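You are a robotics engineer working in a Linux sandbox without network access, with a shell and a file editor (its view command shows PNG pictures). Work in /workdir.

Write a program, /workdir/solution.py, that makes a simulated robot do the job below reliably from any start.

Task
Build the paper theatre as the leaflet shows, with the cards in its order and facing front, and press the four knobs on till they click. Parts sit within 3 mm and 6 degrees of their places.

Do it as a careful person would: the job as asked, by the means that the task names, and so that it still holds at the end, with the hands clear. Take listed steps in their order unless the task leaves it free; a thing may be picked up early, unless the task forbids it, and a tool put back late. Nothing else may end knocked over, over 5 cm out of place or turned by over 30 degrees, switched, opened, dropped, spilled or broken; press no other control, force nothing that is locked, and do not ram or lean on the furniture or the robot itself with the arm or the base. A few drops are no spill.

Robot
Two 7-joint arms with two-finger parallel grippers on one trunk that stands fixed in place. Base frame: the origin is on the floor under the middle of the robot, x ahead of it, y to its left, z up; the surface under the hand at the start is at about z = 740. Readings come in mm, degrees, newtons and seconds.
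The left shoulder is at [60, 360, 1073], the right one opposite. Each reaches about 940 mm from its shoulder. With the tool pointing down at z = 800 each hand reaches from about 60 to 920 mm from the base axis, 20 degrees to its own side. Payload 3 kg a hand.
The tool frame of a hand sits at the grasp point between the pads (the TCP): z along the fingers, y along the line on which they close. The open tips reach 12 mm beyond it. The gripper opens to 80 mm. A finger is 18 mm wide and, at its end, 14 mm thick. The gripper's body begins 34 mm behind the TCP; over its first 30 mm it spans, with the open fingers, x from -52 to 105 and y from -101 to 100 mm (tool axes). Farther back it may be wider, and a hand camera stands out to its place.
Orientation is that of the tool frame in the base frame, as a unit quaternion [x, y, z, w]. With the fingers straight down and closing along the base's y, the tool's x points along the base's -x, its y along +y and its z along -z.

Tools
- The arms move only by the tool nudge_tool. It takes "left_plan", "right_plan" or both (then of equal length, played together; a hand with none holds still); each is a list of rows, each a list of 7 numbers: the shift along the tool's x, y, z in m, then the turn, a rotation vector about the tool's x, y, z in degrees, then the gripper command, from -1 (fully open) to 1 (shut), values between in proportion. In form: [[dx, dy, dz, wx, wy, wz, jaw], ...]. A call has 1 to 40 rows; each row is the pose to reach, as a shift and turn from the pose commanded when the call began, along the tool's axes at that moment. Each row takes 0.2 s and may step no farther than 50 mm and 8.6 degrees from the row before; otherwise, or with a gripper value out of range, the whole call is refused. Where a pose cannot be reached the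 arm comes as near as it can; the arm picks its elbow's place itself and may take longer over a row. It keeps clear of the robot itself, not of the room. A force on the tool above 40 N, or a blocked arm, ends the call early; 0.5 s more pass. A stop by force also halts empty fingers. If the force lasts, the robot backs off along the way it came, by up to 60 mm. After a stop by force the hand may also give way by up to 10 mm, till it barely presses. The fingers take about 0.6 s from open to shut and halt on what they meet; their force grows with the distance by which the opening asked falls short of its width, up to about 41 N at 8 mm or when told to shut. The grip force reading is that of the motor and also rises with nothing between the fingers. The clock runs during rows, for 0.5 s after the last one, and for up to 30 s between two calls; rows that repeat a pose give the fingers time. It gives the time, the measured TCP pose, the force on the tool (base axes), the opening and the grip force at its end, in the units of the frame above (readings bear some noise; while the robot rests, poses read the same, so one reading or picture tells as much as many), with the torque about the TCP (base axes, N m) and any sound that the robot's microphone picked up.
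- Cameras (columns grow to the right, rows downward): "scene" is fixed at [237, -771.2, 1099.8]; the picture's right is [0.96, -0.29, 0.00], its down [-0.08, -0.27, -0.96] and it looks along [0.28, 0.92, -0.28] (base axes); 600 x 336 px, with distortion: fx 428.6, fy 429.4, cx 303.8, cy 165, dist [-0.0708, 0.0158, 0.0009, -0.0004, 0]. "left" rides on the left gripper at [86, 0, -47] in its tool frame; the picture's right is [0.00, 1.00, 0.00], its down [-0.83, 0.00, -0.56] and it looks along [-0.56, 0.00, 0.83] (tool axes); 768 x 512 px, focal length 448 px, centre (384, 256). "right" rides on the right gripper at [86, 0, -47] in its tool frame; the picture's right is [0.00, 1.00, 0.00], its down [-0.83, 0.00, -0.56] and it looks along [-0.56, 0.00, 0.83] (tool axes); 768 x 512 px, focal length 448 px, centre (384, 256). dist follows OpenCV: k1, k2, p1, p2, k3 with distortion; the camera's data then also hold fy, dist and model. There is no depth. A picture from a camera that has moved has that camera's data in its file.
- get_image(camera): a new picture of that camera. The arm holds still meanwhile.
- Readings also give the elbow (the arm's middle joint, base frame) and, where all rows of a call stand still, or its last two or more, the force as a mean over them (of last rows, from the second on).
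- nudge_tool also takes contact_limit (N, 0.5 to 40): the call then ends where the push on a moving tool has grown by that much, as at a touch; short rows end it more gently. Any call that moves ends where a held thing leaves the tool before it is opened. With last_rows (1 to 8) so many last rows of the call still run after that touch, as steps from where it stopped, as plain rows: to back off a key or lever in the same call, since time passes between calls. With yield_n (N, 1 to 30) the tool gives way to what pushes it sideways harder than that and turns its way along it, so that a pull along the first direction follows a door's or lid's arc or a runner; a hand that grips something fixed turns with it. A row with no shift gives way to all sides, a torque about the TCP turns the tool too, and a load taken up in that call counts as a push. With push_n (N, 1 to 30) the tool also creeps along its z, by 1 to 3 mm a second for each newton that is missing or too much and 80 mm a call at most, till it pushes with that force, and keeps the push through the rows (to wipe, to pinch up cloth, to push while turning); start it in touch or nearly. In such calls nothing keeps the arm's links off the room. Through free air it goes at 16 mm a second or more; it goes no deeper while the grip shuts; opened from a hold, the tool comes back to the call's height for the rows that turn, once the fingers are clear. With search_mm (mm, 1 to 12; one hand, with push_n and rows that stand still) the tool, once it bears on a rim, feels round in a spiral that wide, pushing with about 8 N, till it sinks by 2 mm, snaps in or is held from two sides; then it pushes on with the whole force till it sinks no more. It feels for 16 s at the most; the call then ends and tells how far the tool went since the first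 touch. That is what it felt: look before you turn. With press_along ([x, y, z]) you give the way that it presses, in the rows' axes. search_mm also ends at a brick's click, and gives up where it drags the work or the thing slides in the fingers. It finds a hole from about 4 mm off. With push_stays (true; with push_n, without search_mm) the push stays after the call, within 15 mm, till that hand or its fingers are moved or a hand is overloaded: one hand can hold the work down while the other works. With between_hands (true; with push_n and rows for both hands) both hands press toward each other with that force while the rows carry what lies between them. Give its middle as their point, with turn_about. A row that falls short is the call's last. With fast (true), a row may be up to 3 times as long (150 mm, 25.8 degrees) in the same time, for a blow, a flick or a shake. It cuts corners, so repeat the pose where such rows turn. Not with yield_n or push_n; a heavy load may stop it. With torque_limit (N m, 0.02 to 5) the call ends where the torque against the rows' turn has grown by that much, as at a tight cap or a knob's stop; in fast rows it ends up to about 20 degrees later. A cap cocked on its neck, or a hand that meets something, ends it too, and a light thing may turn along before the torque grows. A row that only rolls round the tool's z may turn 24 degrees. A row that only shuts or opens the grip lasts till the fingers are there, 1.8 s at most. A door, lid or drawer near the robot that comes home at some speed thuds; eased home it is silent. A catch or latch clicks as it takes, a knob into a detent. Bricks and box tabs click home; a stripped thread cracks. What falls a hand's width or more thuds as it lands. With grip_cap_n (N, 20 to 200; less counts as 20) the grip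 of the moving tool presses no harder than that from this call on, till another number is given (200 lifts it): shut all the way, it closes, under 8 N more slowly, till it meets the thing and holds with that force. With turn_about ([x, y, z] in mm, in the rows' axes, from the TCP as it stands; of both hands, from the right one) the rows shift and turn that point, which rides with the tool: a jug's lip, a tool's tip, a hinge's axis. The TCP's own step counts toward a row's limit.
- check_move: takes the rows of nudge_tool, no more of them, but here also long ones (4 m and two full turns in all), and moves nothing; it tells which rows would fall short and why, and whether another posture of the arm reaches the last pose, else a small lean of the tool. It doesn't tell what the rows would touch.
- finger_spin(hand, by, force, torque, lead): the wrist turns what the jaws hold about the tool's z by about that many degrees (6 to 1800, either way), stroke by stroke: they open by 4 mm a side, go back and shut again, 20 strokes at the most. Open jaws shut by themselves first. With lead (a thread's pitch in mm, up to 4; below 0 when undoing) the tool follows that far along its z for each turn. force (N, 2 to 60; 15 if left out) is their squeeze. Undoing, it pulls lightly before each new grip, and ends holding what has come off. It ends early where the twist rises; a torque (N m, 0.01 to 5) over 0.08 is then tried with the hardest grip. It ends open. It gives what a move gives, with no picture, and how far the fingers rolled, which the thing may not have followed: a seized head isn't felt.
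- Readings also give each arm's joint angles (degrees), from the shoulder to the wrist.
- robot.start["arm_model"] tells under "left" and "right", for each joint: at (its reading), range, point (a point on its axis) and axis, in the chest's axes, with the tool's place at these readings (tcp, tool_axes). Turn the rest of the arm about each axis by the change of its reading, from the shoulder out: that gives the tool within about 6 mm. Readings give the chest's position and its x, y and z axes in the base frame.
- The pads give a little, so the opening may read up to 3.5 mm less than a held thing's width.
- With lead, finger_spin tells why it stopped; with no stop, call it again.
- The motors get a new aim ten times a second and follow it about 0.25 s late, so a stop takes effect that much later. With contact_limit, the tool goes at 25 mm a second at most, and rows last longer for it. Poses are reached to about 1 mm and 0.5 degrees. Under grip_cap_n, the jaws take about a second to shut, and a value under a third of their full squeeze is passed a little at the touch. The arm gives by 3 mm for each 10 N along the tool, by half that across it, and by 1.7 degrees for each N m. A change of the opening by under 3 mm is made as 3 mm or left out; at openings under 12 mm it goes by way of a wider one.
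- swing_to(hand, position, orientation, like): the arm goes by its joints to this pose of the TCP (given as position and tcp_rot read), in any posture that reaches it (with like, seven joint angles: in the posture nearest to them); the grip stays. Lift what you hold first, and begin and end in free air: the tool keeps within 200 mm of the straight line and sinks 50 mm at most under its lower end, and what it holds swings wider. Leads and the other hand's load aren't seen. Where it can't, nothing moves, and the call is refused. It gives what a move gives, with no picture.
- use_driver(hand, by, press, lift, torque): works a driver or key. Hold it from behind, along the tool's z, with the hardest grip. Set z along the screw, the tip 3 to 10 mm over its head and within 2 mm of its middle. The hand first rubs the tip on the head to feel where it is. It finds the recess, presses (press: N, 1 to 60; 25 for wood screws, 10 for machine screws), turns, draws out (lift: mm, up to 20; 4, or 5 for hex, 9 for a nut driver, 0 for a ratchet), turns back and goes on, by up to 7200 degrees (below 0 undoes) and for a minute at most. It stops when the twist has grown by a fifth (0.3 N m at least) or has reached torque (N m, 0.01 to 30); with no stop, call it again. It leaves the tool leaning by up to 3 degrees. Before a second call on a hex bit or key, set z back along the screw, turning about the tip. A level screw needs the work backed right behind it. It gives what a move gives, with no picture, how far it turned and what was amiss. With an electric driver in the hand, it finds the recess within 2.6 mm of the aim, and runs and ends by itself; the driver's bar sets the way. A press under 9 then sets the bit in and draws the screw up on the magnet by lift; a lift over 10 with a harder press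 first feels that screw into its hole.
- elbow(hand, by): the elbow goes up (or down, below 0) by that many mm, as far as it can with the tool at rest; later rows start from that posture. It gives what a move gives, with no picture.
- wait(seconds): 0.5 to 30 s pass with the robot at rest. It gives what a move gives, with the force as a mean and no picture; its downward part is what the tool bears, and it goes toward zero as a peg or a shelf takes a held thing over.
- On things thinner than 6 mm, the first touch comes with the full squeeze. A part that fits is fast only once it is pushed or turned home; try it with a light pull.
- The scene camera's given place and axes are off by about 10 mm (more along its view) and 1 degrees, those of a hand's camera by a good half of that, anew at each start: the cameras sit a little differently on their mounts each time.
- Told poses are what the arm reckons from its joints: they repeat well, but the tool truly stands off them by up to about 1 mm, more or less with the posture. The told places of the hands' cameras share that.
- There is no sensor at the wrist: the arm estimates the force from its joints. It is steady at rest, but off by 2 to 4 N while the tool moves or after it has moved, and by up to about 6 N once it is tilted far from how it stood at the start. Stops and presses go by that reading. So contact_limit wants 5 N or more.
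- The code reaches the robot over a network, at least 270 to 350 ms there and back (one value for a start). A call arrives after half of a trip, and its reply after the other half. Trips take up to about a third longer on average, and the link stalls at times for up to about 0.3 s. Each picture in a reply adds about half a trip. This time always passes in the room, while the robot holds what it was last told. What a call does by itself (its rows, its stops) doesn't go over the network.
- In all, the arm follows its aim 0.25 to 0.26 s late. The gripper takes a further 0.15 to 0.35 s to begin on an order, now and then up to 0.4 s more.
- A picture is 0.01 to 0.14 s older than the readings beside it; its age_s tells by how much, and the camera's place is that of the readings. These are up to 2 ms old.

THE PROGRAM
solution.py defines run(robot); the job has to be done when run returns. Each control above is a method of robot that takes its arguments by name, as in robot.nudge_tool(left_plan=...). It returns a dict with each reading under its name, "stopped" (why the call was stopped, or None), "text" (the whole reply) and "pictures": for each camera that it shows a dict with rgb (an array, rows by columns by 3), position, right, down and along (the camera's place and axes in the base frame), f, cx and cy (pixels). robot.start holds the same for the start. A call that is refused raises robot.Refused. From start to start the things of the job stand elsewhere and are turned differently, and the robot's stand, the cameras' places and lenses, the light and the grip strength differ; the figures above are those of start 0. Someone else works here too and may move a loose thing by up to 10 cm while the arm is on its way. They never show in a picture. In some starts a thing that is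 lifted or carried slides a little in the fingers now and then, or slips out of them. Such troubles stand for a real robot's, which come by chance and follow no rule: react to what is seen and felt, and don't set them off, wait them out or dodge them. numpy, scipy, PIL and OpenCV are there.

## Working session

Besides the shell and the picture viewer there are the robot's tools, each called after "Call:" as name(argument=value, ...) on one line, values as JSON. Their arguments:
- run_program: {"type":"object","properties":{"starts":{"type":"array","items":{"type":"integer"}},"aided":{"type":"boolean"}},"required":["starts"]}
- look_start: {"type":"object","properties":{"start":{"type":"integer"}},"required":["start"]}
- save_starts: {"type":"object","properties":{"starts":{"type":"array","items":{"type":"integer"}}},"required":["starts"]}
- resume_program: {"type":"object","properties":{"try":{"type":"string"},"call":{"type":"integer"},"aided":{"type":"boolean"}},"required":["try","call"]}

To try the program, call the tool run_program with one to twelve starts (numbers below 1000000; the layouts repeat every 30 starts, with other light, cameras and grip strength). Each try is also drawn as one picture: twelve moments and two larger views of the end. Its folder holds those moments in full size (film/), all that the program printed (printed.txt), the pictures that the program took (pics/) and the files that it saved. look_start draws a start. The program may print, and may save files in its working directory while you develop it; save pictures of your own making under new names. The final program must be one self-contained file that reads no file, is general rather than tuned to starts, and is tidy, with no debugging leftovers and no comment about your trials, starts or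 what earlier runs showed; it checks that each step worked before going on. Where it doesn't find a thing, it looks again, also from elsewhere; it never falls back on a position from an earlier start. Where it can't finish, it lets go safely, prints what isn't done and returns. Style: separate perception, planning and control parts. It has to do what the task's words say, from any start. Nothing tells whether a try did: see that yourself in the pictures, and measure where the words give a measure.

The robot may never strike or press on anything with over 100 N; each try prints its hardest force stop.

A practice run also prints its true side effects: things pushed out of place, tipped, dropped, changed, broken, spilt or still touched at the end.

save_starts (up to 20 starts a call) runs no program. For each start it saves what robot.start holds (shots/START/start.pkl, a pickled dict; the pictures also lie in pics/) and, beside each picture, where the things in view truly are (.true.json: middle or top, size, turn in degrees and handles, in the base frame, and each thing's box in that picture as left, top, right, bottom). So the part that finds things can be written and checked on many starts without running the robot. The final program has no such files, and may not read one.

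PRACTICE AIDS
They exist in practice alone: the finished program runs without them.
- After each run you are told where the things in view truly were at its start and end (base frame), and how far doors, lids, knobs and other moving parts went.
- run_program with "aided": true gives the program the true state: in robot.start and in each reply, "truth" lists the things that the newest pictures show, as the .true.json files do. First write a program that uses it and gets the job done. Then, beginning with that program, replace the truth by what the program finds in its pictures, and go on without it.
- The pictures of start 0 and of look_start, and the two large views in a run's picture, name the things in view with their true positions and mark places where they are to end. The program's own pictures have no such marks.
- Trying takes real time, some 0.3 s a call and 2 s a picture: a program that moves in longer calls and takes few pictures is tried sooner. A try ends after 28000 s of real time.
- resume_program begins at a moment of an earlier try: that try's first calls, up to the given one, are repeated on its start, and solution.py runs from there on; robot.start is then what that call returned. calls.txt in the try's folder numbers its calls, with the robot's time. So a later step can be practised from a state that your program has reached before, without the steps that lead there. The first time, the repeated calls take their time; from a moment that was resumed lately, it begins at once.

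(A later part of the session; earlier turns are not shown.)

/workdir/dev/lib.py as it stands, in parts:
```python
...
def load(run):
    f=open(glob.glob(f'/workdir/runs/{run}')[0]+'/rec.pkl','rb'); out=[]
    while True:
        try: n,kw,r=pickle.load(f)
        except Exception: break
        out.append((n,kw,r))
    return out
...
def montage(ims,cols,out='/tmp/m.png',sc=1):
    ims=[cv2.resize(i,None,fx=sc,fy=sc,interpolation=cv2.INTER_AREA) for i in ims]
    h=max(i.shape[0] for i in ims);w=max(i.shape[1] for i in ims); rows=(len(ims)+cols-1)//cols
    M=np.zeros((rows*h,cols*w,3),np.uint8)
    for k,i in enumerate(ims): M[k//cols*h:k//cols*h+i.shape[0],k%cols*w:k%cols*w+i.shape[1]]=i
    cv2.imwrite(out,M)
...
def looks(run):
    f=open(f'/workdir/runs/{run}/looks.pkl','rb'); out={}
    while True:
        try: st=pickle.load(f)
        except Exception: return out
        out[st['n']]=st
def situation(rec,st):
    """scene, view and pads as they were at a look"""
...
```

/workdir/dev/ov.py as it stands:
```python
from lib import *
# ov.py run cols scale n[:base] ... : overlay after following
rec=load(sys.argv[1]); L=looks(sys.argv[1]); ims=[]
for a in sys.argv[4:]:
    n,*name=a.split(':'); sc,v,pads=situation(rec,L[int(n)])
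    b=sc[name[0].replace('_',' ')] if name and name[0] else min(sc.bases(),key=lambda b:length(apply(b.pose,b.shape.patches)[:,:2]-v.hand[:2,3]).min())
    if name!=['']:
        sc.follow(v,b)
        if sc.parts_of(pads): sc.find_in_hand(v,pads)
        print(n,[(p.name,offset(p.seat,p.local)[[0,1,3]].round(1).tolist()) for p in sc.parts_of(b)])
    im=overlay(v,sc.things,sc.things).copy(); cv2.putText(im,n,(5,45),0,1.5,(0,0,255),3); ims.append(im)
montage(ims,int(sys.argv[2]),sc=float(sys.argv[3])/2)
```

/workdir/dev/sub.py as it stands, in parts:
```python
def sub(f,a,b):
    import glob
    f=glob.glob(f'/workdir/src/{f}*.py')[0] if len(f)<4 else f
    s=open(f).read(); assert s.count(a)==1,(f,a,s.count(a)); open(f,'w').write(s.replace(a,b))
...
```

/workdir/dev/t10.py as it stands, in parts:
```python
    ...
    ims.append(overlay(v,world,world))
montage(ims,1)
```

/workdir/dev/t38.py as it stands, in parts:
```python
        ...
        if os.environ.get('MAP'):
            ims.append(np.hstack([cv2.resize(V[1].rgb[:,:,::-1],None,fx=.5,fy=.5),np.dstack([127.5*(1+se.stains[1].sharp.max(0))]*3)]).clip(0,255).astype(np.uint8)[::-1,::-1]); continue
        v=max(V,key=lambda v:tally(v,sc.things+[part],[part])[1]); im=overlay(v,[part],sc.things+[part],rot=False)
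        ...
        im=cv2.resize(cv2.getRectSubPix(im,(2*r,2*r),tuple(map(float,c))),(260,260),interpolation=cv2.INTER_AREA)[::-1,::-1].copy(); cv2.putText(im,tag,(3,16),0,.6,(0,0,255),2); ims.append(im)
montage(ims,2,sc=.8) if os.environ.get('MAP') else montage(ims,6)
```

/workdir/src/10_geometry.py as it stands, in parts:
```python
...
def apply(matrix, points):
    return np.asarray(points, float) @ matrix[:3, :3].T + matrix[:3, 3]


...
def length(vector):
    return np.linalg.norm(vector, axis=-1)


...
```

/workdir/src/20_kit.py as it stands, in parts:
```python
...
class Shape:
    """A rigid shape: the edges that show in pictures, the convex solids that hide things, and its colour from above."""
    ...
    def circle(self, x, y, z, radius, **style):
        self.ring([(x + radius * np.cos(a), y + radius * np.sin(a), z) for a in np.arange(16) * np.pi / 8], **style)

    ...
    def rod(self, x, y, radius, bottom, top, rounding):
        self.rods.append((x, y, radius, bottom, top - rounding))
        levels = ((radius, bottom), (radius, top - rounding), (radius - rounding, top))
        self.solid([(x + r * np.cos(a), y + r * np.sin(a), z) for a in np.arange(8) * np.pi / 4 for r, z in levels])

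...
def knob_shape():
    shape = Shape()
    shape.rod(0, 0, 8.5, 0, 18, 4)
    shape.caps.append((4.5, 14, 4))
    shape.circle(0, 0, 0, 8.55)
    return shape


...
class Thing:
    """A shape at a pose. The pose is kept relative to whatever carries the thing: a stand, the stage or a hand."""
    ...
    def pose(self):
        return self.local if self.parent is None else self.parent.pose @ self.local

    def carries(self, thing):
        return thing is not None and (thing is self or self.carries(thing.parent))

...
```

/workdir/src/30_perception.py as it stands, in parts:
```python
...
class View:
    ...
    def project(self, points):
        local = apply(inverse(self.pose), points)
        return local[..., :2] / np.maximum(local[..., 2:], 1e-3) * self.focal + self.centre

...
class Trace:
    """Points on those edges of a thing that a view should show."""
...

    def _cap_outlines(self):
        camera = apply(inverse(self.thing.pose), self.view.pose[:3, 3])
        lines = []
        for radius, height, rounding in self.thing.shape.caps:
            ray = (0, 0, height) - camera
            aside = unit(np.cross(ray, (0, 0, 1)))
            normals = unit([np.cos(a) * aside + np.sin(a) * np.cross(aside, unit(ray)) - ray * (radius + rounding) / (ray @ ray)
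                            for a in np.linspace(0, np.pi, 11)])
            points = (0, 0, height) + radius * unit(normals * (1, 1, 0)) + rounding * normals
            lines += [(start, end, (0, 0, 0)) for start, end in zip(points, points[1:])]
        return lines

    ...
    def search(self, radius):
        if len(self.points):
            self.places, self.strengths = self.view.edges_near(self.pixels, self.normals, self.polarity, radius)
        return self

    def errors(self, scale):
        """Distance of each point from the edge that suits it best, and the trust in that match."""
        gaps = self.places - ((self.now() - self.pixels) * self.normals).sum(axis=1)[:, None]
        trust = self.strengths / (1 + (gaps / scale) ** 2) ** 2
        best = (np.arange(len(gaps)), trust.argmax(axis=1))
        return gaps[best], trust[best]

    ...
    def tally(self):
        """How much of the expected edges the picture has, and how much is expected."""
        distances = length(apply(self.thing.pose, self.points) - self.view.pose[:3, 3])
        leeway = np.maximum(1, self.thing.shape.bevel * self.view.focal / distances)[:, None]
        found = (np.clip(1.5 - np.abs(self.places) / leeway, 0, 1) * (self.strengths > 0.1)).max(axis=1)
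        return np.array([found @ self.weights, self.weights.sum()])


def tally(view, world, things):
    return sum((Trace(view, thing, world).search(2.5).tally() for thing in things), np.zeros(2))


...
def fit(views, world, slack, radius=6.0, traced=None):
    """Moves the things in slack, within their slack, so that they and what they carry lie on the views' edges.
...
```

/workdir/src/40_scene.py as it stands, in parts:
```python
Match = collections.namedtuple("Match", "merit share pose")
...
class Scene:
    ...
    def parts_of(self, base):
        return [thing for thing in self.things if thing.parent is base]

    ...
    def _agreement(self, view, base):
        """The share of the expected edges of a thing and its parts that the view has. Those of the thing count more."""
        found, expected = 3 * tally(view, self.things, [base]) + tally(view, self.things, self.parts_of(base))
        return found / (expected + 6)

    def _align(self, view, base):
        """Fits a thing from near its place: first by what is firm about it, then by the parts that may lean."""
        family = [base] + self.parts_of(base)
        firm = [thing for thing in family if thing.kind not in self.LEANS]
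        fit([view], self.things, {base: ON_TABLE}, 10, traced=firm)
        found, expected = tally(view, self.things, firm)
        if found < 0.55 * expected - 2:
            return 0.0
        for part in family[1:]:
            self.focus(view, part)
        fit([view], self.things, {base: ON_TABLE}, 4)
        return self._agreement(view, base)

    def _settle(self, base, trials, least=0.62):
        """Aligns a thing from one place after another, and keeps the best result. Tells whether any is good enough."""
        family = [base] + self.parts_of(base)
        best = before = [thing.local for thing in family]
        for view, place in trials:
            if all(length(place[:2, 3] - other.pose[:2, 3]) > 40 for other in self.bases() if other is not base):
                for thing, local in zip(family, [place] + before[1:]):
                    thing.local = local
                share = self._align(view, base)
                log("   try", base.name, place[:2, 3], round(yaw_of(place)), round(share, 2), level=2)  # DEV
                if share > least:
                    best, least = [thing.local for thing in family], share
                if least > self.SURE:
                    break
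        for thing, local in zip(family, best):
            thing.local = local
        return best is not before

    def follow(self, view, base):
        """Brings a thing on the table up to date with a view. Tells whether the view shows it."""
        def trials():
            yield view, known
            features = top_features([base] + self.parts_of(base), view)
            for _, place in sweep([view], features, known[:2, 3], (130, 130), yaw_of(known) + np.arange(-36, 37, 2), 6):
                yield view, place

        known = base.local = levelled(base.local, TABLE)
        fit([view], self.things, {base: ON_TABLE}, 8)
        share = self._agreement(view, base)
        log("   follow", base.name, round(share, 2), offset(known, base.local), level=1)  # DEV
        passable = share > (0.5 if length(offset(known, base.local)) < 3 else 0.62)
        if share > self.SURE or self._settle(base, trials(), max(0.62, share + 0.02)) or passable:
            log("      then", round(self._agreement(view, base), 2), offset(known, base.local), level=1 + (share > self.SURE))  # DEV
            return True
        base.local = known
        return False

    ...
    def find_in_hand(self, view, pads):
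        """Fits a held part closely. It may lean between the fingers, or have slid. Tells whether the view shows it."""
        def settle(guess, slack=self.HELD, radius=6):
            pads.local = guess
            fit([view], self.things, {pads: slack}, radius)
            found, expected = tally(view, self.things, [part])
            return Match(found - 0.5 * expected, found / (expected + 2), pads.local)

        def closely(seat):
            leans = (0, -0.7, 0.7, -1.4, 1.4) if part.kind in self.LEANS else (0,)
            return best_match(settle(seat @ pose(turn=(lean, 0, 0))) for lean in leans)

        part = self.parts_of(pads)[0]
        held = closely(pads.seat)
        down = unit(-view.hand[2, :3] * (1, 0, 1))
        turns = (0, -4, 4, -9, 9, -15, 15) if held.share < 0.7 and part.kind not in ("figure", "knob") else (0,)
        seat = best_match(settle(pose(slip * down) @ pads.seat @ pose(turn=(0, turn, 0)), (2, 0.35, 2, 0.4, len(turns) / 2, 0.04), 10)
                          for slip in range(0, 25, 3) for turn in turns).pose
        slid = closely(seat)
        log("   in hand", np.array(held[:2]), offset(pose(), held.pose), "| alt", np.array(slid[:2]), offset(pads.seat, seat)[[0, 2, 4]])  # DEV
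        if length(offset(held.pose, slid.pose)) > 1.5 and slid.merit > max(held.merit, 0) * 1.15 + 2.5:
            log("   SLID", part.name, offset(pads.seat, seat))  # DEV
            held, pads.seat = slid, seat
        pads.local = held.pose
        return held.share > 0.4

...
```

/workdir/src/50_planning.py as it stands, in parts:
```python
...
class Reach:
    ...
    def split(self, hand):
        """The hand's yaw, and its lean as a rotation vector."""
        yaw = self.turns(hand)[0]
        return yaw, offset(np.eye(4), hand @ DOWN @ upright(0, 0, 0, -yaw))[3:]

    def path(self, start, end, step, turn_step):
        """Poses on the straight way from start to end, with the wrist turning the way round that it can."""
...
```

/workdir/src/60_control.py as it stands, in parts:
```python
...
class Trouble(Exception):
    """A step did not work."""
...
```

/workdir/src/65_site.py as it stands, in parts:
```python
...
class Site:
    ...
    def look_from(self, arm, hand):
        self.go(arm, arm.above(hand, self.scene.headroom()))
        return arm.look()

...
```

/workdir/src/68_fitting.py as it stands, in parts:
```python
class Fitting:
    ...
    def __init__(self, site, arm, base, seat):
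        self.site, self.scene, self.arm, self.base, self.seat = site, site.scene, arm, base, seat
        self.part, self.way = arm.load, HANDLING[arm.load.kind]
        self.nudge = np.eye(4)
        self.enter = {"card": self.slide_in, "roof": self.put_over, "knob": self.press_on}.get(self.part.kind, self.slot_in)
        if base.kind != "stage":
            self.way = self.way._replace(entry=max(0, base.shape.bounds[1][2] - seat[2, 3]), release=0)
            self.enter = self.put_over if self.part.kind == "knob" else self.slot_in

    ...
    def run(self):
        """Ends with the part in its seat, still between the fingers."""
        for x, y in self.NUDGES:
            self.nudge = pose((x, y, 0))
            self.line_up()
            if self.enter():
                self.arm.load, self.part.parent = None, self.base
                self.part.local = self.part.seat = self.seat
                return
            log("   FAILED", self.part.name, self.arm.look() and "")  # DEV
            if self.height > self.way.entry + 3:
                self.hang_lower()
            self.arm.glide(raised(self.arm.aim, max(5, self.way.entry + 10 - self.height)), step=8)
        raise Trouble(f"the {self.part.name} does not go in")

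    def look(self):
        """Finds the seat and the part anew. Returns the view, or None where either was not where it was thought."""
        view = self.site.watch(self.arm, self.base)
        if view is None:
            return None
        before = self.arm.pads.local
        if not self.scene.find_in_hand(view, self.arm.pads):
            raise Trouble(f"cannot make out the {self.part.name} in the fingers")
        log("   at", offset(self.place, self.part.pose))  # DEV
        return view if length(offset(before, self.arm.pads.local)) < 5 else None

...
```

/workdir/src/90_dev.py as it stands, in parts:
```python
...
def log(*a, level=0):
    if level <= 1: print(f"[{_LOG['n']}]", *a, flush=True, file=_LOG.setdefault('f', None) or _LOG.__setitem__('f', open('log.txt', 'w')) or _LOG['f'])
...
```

View /tmp/m.png

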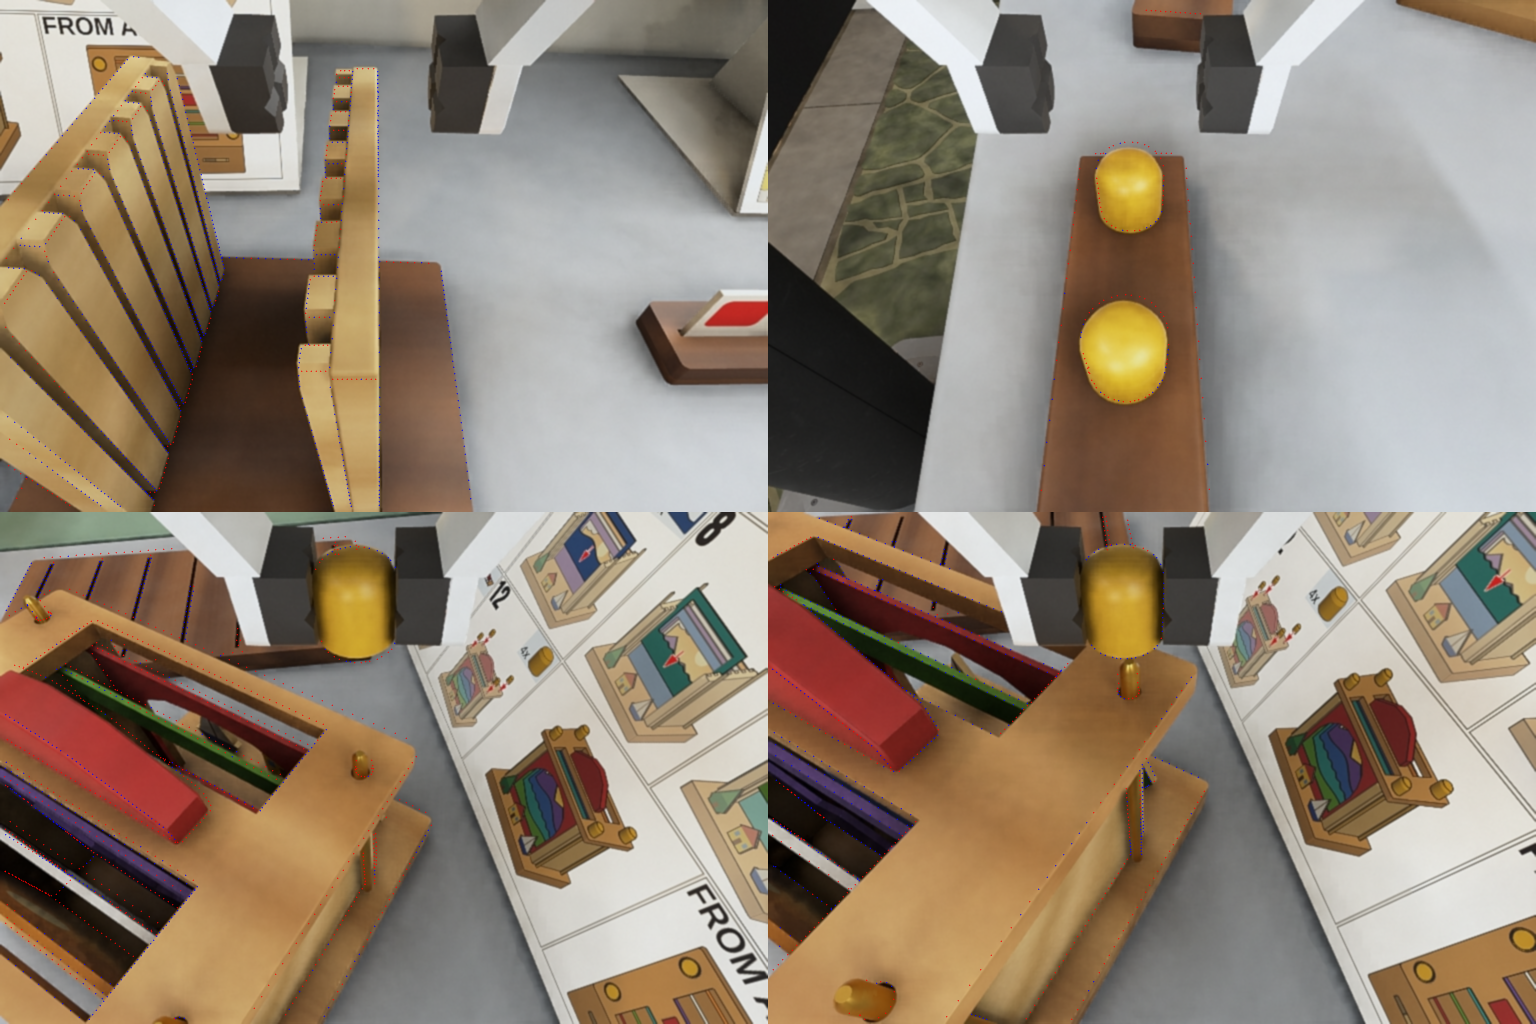

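```bash
cd /workdir; cat > /tmp/k.py <<'E'
import glob,re,sys
for d in sorted(glob.glob('/workdir/runs/018*')+glob.glob('/workdir/runs/020*')):
    t=open(d+'/log.txt').read().split('PICK knob')[1:]
    out=[]
    for b in t[:4]:
        f=re.search(r'focus \S+ \[(.*?)\]',b); h=re.findall(r'in hand \[(.*?)\] \[(.*?)\]',b); l=re.search(r'lowered \[(.*?)\]',b); s=re.findall(r'follow knob strip \S+ \[(.*?)\]',b)
        if f and h and l:
            g=lambda s,*i:' '.join('%.1f'%float(s.split()[k]) for k in i)
            out.append(f"s{g(s[1],2)} f{g(f[1],2)} h {g(h[0][1],0,2)} ({g(h[0][0],1)}) L{g(l[1],2)}")
    print(d[-12:],' | '.join(out))
E
python3 /tmp/k.py
```

```text
018_start135 s-1.2 f0.9 h 0.2 -0.1 (0.8) L0.9 | s-0.3 f0.9 h -0.2 0.1 (0.8) L1.2 | s-0.2 f0.6 h 0.3 -0.0 (0.8) L2.0 | s0.6 f0.2 h -0.4 0.2 (0.9) L2.3
018_start136 s-0.6 f0.2 h -0.3 0.0 (0.9) L2.2 | s-1.0 f0.3 h -0.1 -0.0 (0.9) L1.9 | s-1.2 f0.4 h -0.7 -0.3 (0.8) L8.9
018_start138 s-0.0 f-0.1 h -0.1 -0.0 (0.9) L1.2 | s1.1 f0.1 h -0.4 0.4 (0.9) L2.0 | s0.4 f0.2 h -0.1 0.1 (0.9) L1.6 | s0.9 f0.1 h -0.4 0.1 (0.9) L2.2
018_start139 
018_start140 s-0.2 f0.5 h -0.1 -0.1 (0.8) L1.8 | s-0.1 f0.4 h -0.3 0.1 (0.9) L1.5 | s0.0 f0.3 h -0.3 0.2 (0.9) L1.7 | s-0.4 f0.4 h -0.2 -0.1 (0.9) L1.0
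018_start141 
018_start142 s-0.1 f0.2 h 0.0 0.1 (0.9) L9.6 | s-0.6 f0.3 h -0.0 0.1 (0.9) L2.0 | s-0.8 f0.3 h 0.3 0.4 (0.9) L1.3 | s0.0 f-0.0 h -0.4 0.1 (0.8) L1.6
018_start143 s-0.3 f0.4 h -0.2 0.6 (0.9) L5.8 | s-0.5 f0.6 h -0.0 0.0 (0.8) L9.5 | s-1.7 f-0.1 h -0.5 -0.4 (0.9) L0.9 | s-0.1 f0.3 h -0.1 0.3 (0.8) L2.2
018_start144 s-0.3 f0.4 h -0.1 0.0 (0.8) L1.9 | s-0.5 f0.5 h 0.4 0.3 (0.9) L9.0
018_start145 s-0.6 f0.2 h 0.3 0.3 (0.6) L2.4
018_start146 s-1.3 f-0.3 h -0.0 -0.5 (0.9) L9.6 | s0.4 f0.4 h 0.0 0.1 (0.9) L2.2 | s-0.9 f-0.2 h -0.2 -0.6 (0.9) L1.1 | s0.7 f0.3 h -0.1 0.0 (0.9) L1.9
018_start147 s-0.9 f-0.3 h 0.1 -0.3 (0.8) L9.9 | s0.5 f0.3 h -0.0 -0.1 (0.9) L2.0 | s-0.2 f0.4 h 0.1 -0.0 (0.9) L0.6 | s0.7 f0.3 h -0.1 -0.3 (0.9) L2.7
020_start148 s-1.5 f-1.1 h -1.1 0.6 (0.9) L8.0 | s-1.6 f-0.9 h -2.0 1.1 (0.7) L7.5 | s-2.5 f-0.7 h -1.3 0.6 (0.8) L7.5 | s-3.7 f-0.7 h -0.6 -0.6 (0.8) L7.1
020_start149 s-2.9 f-0.2 h -0.1 -0.6 (0.8) L8.2 | s-0.6 f-0.2 h -0.5 -0.4 (0.8) L1.4
020_start150 s-2.6 f-1.1 h -1.8 0.5 (0.8) L7.4
020_start151 
```

```bash
cd /workdir/dev; cat > t39.py <<'E'
from lib import *
import re
cases=[]
for d in sorted(glob.glob('/workdir/runs/018*')):
    run=os.path.basename(d); t=open(d+'/log.txt').read()
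    ns=[int(n) for n in re.findall(r'\[(\d+)\] +VERIFY knob',t)]
    if not ns: continue
    rec=load(run); L=looks(run)
    for n in ns:
        sc,v,pads=situation(rec,L[n]); st=sc['stage']
        for k in range(2): fit([v],sc.things,{st:(5,5,3,.3,.3,3)},4,traced=[t for t in sc.things if st.carries(t) and t.kind in('stage','roof','wall')])
        k=min([p for p in sc.parts_of(st) if p.kind=='knob'],key=lambda p:length(p.pose[:2,3]-v.hand[:2,3]))
        cases.append(('seat',v,k.pose))
        m=max(m for m in L if m<n); sc,v,pads=situation(rec,L[m])
        if sc.parts_of(pads): cases.append(('hand',v,sc.parts_of(pads)[0].pose))
pickle.dump(0,open('/tmp/x','wb'))
for R,top,rd in [(8.5,18,4),(8.5,18,5),(8.5,18,6),(8.5,18,7),(8.5,17.5,5)]:
    for kind in ('seat','hand'):
        E=collections.defaultdict(list)
        for kd,v,P in cases:
            if kd!=kind: continue
            s=Shape(); s.rod(0,0,R,0,top,rd); s.caps.append((R-rd,top-rd,rd)); s.circle(0,0,0,8.55)
            k=Thing('knob',s,P); tr=Trace(v,k,[k]).search(7); e,t=tr.errors(30)
            mm=e*tr.outward*length(apply(P,tr.points)-v.pose[:3,3])/v.focal
            for i,x in zip(tr.edge,mm): E[max(i,15)].append(x)
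        print(R,top,rd,kind,np.array([np.median(E[i]) for i in sorted(E)]))
E
python3 t39.py
```

```text
8.5 18 4 seat [ 0.    0.   -0.15  0.    0.    0.    0.    0.    0.    0.    0.    0.    0.  ]
8.5 18 4 hand [ 0.   -0.03 -0.37  0.    0.    0.    0.    0.    0.    0.    0.    0.    0.  ]
8.5 18 5 seat [ 0.    0.01 -0.14  0.    0.    0.    0.    0.    0.    0.    0.    0.    0.  ]
8.5 18 5 hand [ 0.   -0.11 -0.34  0.    0.    0.    0.    0.    0.    0.    0.    0.    0.05]
8.5 18 6 seat [ 0.   -0.   -0.16  0.    0.    0.    0.    0.    0.    0.    0.    0.    0.  ]
8.5 18 6 hand [ 0.   -0.01 -0.28  0.    0.    0.    0.    0.    0.    0.    0.    0.    0.  ]
8.5 18 7 seat [ 0.   -0.01 -0.15  0.    0.    0.    0.    0.    0.    0.    0.    0.    0.  ]
8.5 18 7 hand [ 0.   -0.03 -0.23  0.    0.    0.    0.    0.    0.    0.    0.    0.    0.  ]
8.5 17.5 5 seat [ 0.   -0.01 -0.16  0.    0.    0.    0.    0.    0.    0.    0.    0.    0.  ]
8.5 17.5 5 hand [ 0.   -0.03 -0.33  0.    0.    0.    0.    0.    0.    0.    0.    0.    0.06]
```

```bash
cd /workdir/dev; sed -i 's/mm=e\*tr.outward\*/mm=e*np.sign(((tr.pixels-v.project(apply(P,(0,0,9))))*tr.normals).sum(1))*/' t39.py; python3 t39.py
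```

```text
8.5 18 4 seat [-0.2   0.01 -0.15 -0.23 -0.46 -0.45 -0.36 -0.47 -0.4  -0.44 -0.34 -0.43 -0.2 ]
8.5 18 4 hand [-0.   -0.03 -0.37 -0.57 -0.22 -1.11 -1.31 -1.3  -1.25 -0.99 -0.75 -0.37  0.16]
8.5 18 5 seat [-0.2   0.01 -0.14 -0.08 -0.19 -0.   -0.02 -0.07  0.01 -0.08 -0.11 -0.14 -0.  ]
8.5 18 5 hand [-0.   -0.11 -0.34 -0.31 -0.26 -0.64 -0.99 -0.98 -1.   -0.9  -0.61 -0.18  0.18]
8.5 18 6 seat [-0.2  -0.01 -0.16  0.02  0.1   0.29  0.32  0.33  0.44  0.33  0.4   0.12  0.15]
8.5 18 6 hand [-0.   -0.01 -0.28 -0.12 -0.28 -0.16 -0.54 -0.54 -0.58 -0.42 -0.16  0.08  0.21]
8.5 18 7 seat [-0.2  -0.   -0.15  0.12  0.35  0.54  0.71  0.75  0.84  0.73  0.62  0.39  0.27]
8.5 18 7 hand [-0.   -0.03 -0.23 -0.07  0.1   0.34 -0.1  -0.11 -0.15 -0.01  0.35  0.55  0.15]
8.5 17.5 5 seat [-0.2  -0.01 -0.16 -0.03 -0.07  0.16  0.21  0.29  0.36  0.21  0.13  0.01  0.09]
8.5 17.5 5 hand [-0.   -0.03 -0.33 -0.17 -0.15 -0.26 -0.59 -0.43 -0.46 -0.42 -0.26 -0.04  0.19]
```

```bash
cd /workdir/dev; python3 - <<'E'
src=open('t39.py').read().split('pickle.dump(0')[0]
exec(src)
ims=[]
for kind in ('hand','seat'):
  for kd,v,P in [c for c in cases if c[0]==kind][::7][:4]:
    s=Shape(); s.rod(0,0,8.5,0,18,5); s.caps.append((3.5,13,5)); s.circle(0,0,0,8.55)
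    k=Thing('knob',s,P); tr=Trace(v,k,[k]); c=v.project(apply(P,(0,0,9))); r=64 if kind=='hand' else 42
    Z=384/(2*r); im=cv2.resize(cv2.getRectSubPix(v.rgb,(2*r,2*r),tuple(map(float,c))),(384,384),interpolation=cv2.INTER_CUBIC).clip(0,255).astype(np.uint8)[:,:,::-1].copy()
    for q in tr.pixels: cv2.circle(im,tuple(np.round((q-c)*Z+191.5).astype(int)),1,(255,0,0),-1)
    ims.append(im[::-1,::-1])
montage(ims,4)
E
```

```text
(no output)
```

View /tmp/m.png

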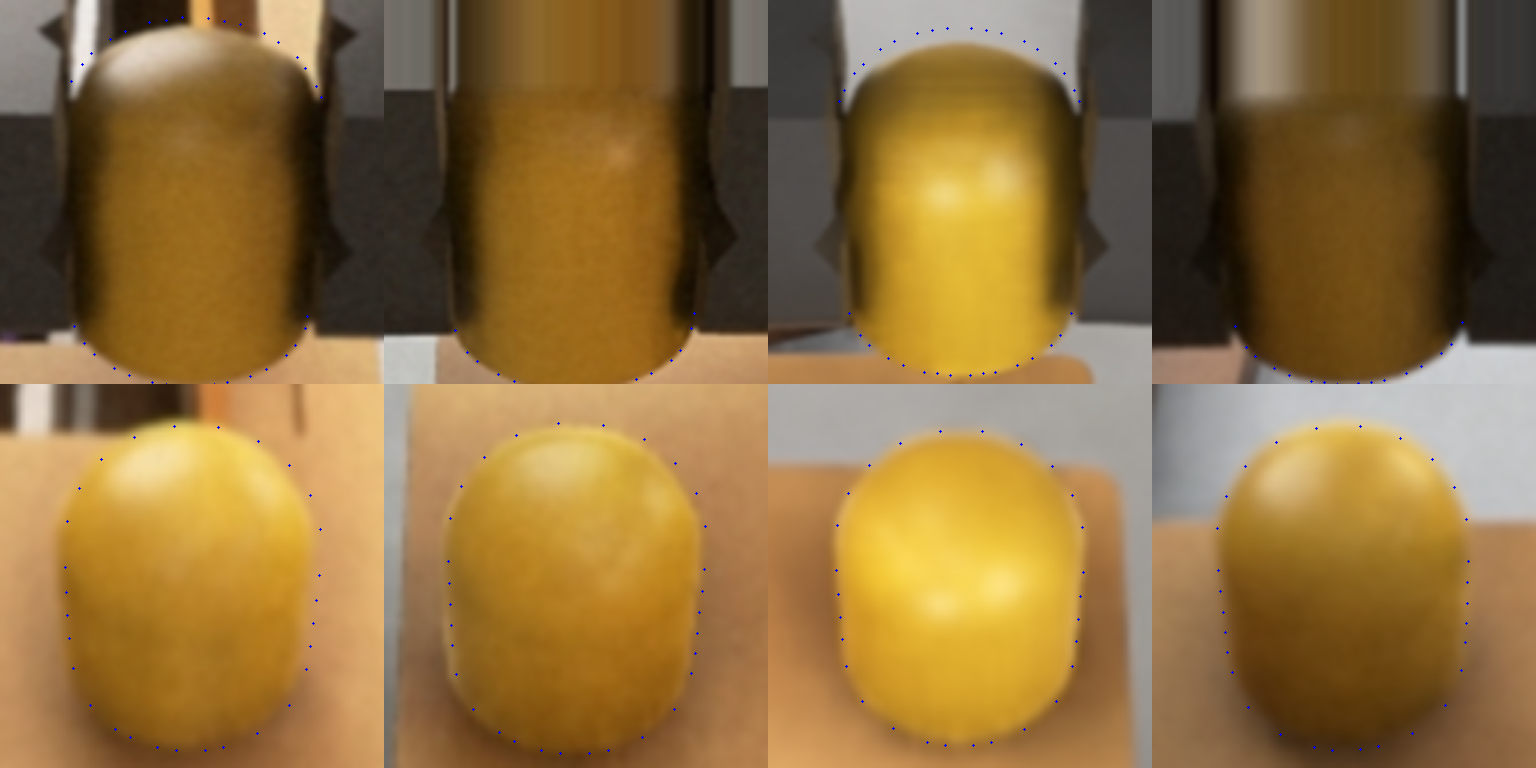

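```bash
cd /workdir/dev; cat sub.py; cat > /tmp/e.py <<'E'
from sub import *
sub('20','shape.caps.append((4.5, 14, 4))','shape.caps.append((3, 12.5, 5.5))')
sub('30','''    def _cap_outlines(self):
''','''    def _cap_outlines(self):
        """These are rough, so they only serve to tell which way a loose thing lies."""
''')
sub('30','in self.thing.shape.caps:','in self.thing.shape.caps if self.thing.parent is None else ():')
sub('40','''        """The share of the expected edges of a thing and its parts that the view has. Those of the thing count more."""
        found, expected = 3 * tally(view, self.things, [base]) + tally(view, self.things, self.parts_of(base))
        return found / (expected + 6)
''','''        """How well the view has the expected edges of a thing and its parts. Those of the thing count more."""
        found, expected = 3 * tally(view, self.things, [base]) + tally(view, self.things, self.parts_of(base))
        return Match(found - 0.5 * expected, found / (expected + 6), base.local)
''')
sub('40','''        if found < 0.55 * expected - 2:
            return 0.0
''','''        if found < 0.55 * expected - 2:
            return Match(0.0, 0.0, base.local)
''')
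sub('40','def _settle(self, base, trials, least=0.62):','def _settle(self, base, trials, least_share, least_merit=0.0):')
sub('40','''                share = self._align(view, base)
''','''                merit, share, _ = self._align(view, base)
''')
sub('40','''                if share > least:
                    best, least = [thing.local for thing in family], share
                if least > self.SURE:''','''                if share > least_share and merit > least_merit:
                    best, least_share = [thing.local for thing in family], share
                if least_share > self.SURE:''')
sub('40','''        share = self._agreement(view, base)
        log("   follow"''','''        merit, share, _ = self._agreement(view, base)
        log("   follow"''')
sub('40','max(0.62, share + 0.02))','max(0.62, share + 0.02), merit)')
sub('40','round(self._agreement(view, base), 2)','round(self._agreement(view, base).share, 2)')
sub('40','''        part = self.parts_of(pads)[0]
        held = closely''','''        part, before = self.parts_of(pads)[0], pads.local
        held = closely''')
sub('40','''        pads.local = held.pose
        return held.share > 0.4''','''        pads.local = held.pose if held.share > 0.4 else before
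        return held.share > 0.4''')
sub('68','''        if not self.scene.find_in_hand(view, self.arm.pads):
            raise Trouble(f"cannot make out the {self.part.name} in the fingers")
''','''        if not self.scene.find_in_hand(view, self.arm.pads) and not self.seen_elsewhere:
            self.seen_elsewhere = self.scene.find_in_hand(self.site.look_from(self.arm, self.arm.rest), self.arm.pads)
            if not self.seen_elsewhere:
                raise Trouble(f"cannot make out the {self.part.name} in the fingers")
            return None
''')
sub('68','''        self.nudge = np.eye(4)
''','''        self.nudge = np.eye(4)
        self.seen_elsewhere = False     # the part does not stand out here, but it did against another background
''')
sub('68','''            self.nudge = pose((x, y, 0))
''','''            self.nudge, self.seen_elsewhere = pose((x, y, 0)), False
''')
E
PYTHONPATH=. python3 /tmp/e.py; LV=1 python3 ov.py 020_start149 2 1 314:knob_strip 321:knob_strip | cut -c1-150; cd ..
```

```text
def sub(f,a,b):
    import glob
    f=glob.glob(f'/workdir/src/{f}*.py')[0] if len(f)<4 else f
    s=open(f).read(); assert s.count(a)==1,(f,a,s.count(a)); open(f,'w').write(s.replace(a,b))
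def cut(f,a,b,new):
    import glob
    f=glob.glob(f'/workdir/src/{f}*.py')[0] if len(f)<4 else f
    s=open(f).read(); assert s.count(a)==1,(f,a,s.count(a)); i=s.index(a); j=s.index(b,i+1) if b else len(s); open(f,'w').write(s[:i]+new+s[j:])
[0]    follow knob strip 0.85 [-0.04 -0.19  0.76 -0.04 -0.04 -0.11]
[0]    in hand [8.82 0.87] [-0.48 -0.03 -1.28  0.01  0.08 -0.  ] | alt [8.46 0.87] [-0.05 -1.59  0.17]
314 [('knob', [0.3, -0.1, 0.5])]
[0]    follow knob strip 0.76 [ 0.22 -0.47  1.34 -0.05 -0.01  0.24]
[0]       then 0.76 [ 0.22 -0.47  1.34 -0.05 -0.01  0.24]
[0]    in hand [8.54 0.88] [-0.27 -0.03 -1.43  0.03  0.12  0.  ] | alt [8.81 0.89] [ 0.63 -2.07  0.23]
321 [('knob', [0.0, -0.2, 0.4])]
```

```bash
cd /workdir/dev; time python3 t38.py 2>&1 | cut -c1-120
```

```text
0knob 0 | 4v 0.87 err 1 tilt 1 3s | 4v 0.85 err 1 tilt 1 3s
0house 0 | 4v 0.00 err 19 tilt 87 3s | 4v 0.00 err 20 tilt 83 3s
0wall 7 | 4v 0.49 err 15 tilt 152 5s | 4v 0.29 err 20 tilt 145 4s
0lake 18 | 4v 0.87 err 1 tilt 18 3s | 4v 0.86 err 1 tilt 18 3s
0cloud 90 | 4v 0.91 err 0 tilt 90 3s | 4v 0.93 err 1 tilt 90 3s
12knob 0 | 4v 0.83 err 1 tilt 1 3s | 4v 0.83 err 1 tilt 2 3s
12house 3 | 4v 0.80 err 1 tilt 3 3s | 4v 0.83 err 0 tilt 3 3s
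12boat 0 | 4v 0.00 err 423 tilt 102 3s | 4v 0.00 err 414 tilt 42 3s
12wall 39 | 4v 0.80 err 1 tilt 39 5s | 4v 0.79 err 2 tilt 39 5s
12cloud 4 | 4v 0.81 err 2 tilt 176 3s | 4v 0.83 err 2 tilt 176 3s
12hill 90 | 4v 0.85 err 1 tilt 90 3s | 4v 0.86 err 1 tilt 90 3s
2knob 130 | 4v 0.65 err 5 tilt 111 3s | 4v 0.77 err 2 tilt 132 3s
2house 90 | 4v 0.86 err 2 tilt 91 3s | 4v 0.87 err 2 tilt 90 3s
2tree 90 | 4v 0.87 err 2 tilt 90 3s | 4v 0.88 err 2 tilt 90 4s
2wall 86 | 4v 0.89 err 2 tilt 86 4s
2meadow 1 | 4v 0.90 err 2 tilt 1 3s | 4v 0.91 err 2 tilt 1 3s
2mountain 28 | 4v 0.87 err 2 tilt 28 3s | 4v 0.89 err 2 tilt 28 3s
3knob 0 | 4v 0.87 err 2 tilt 0 3s | 4v 0.87 err 2 tilt 1 3s
3tree 108 | 4v 0.66 err 2 tilt 111 4s | 4v 0.60 err 2 tilt 109 3s
3boat 95 | 4v 0.83 err 2 tilt 95 3s | 4v 0.77 err 3 tilt 90 3s
3wall 3 | 4v 0.85 err 2 tilt 2 4s | 4v 0.77 err 2 tilt 3 4s
3lake 4 | 4v 0.87 err 2 tilt 176 3s | 4v 0.77 err 2 tilt 176 3s
3curtain 16 | 4v 0.89 err 2 tilt 15 3s | 4v 0.82 err 2 tilt 15 3s
4knob 0 | 4v 0.87 err 3 tilt 0 3s | 4v 0.88 err 3 tilt 1 3s
4tree 63 | 4v 0.88 err 1 tilt 63 4s | 4v 0.87 err 2 tilt 62 4s
4house 0 | 4v 0.16 err 306 tilt 57 3s | 4v 0.00 err 18 tilt 89 3s
4wall 7 | 4v 0.00 err 1 tilt 7 4s | 4v 0.39 err 8 tilt 168 5s
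4curtain 4 | 4v 0.83 err 3 tilt 176 3s | 4v 0.82 err 3 tilt 176 3s
4lake 28 | 4v 0.86 err 3 tilt 28 3s | 4v 0.89 err 2 tilt 28 3s
9knob 0 | 4v 0.85 err 2 tilt 1 3s | 4v 0.81 err 2 tilt 1 3s
9boat 90 | 4v 0.80 err 3 tilt 86 4s | 4v 0.80 err 2 tilt 87 3s
9tree 114 | 4v 0.00 err 88 tilt 77 3s | 4v 0.00 err 2 tilt 114 4s
9wall 81 | 4v 0.82 err 2 tilt 81 4s | 4v 0.84 err 2 tilt 81 4s
9curtain 4 | 4v 0.84 err 2 tilt 176 3s | 4v 0.87 err 2 tilt 4 3s
9hill 76 | 4v 0.84 err 2 tilt 76 3s | 4v 0.88 err 2 tilt 76 3s
real	3m55.308s
user	3m51.708s
sys	0m3.717s
```

View /tmp/m.png

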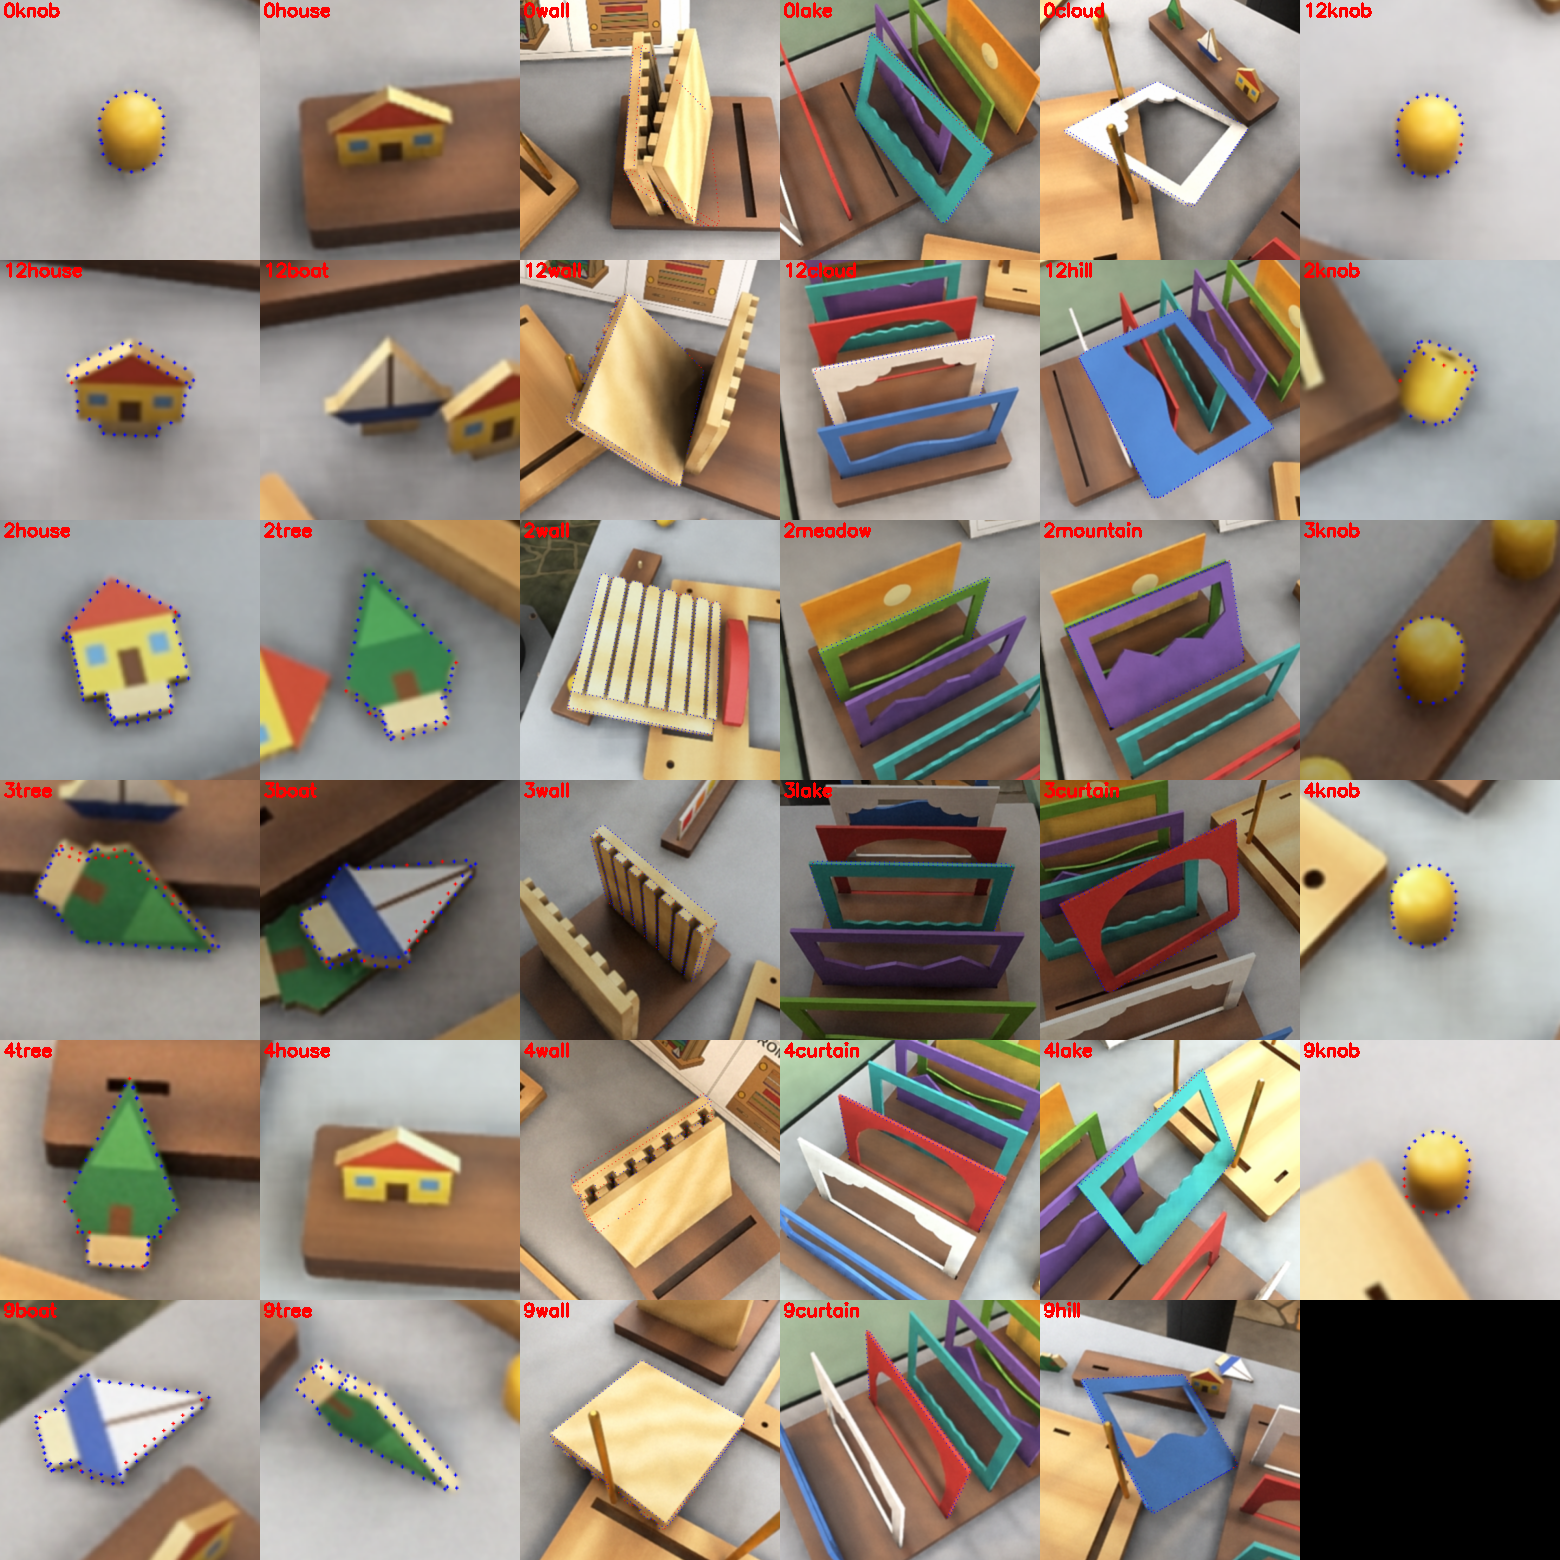

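```bash
cd /workdir/dev; python3 - <<'E'
s=open('t38.py').read()
a=s.index("            ims.append(np.hstack([cv2.resize(V[1]"); b=s.index("        v=max(V")
s=s[:a]+'''            row=[]
            for v,stn in zip(V,se.stains):
                c=v.project(np.array(T[0][0])); r=150 if kind in('card','wall') else 44
                crop=lambda im:cv2.resize(cv2.getRectSubPix(im.astype(np.float32),(2*r,2*r),tuple(map(float,c))),(190,190))[::-1,::-1]
                row+=[crop(v.rgb[:,:,::-1]),crop(cv2.resize(np.dstack([127.5*(1+stn.sharp[i%len(stn.sharp)]) for i in range(3)]),None,fx=2,fy=2))]
            ims.append(np.hstack(row).clip(0,255).astype(np.uint8)); continue
'''+s[b:].replace('montage(ims,2,sc=.8)','montage(ims,1)')
open('t38.py','w').write(s)
E
MAP=1 python3 t38.py '^0house' 12boat 9tree '^0wall' 4wall >/dev/null
```

```text
/workdir/dev/t38.py:20: RuntimeWarning: invalid value encountered in arccos
  out.append(f'{len(V)}v {share:.2f} err {length(apply(part.pose,part.shape.middle)-T[0][0]):.0f} tilt {np.degrees(np.arccos(part.pose[2,2])):.0f} {time.time()-t:.0f}s')
```

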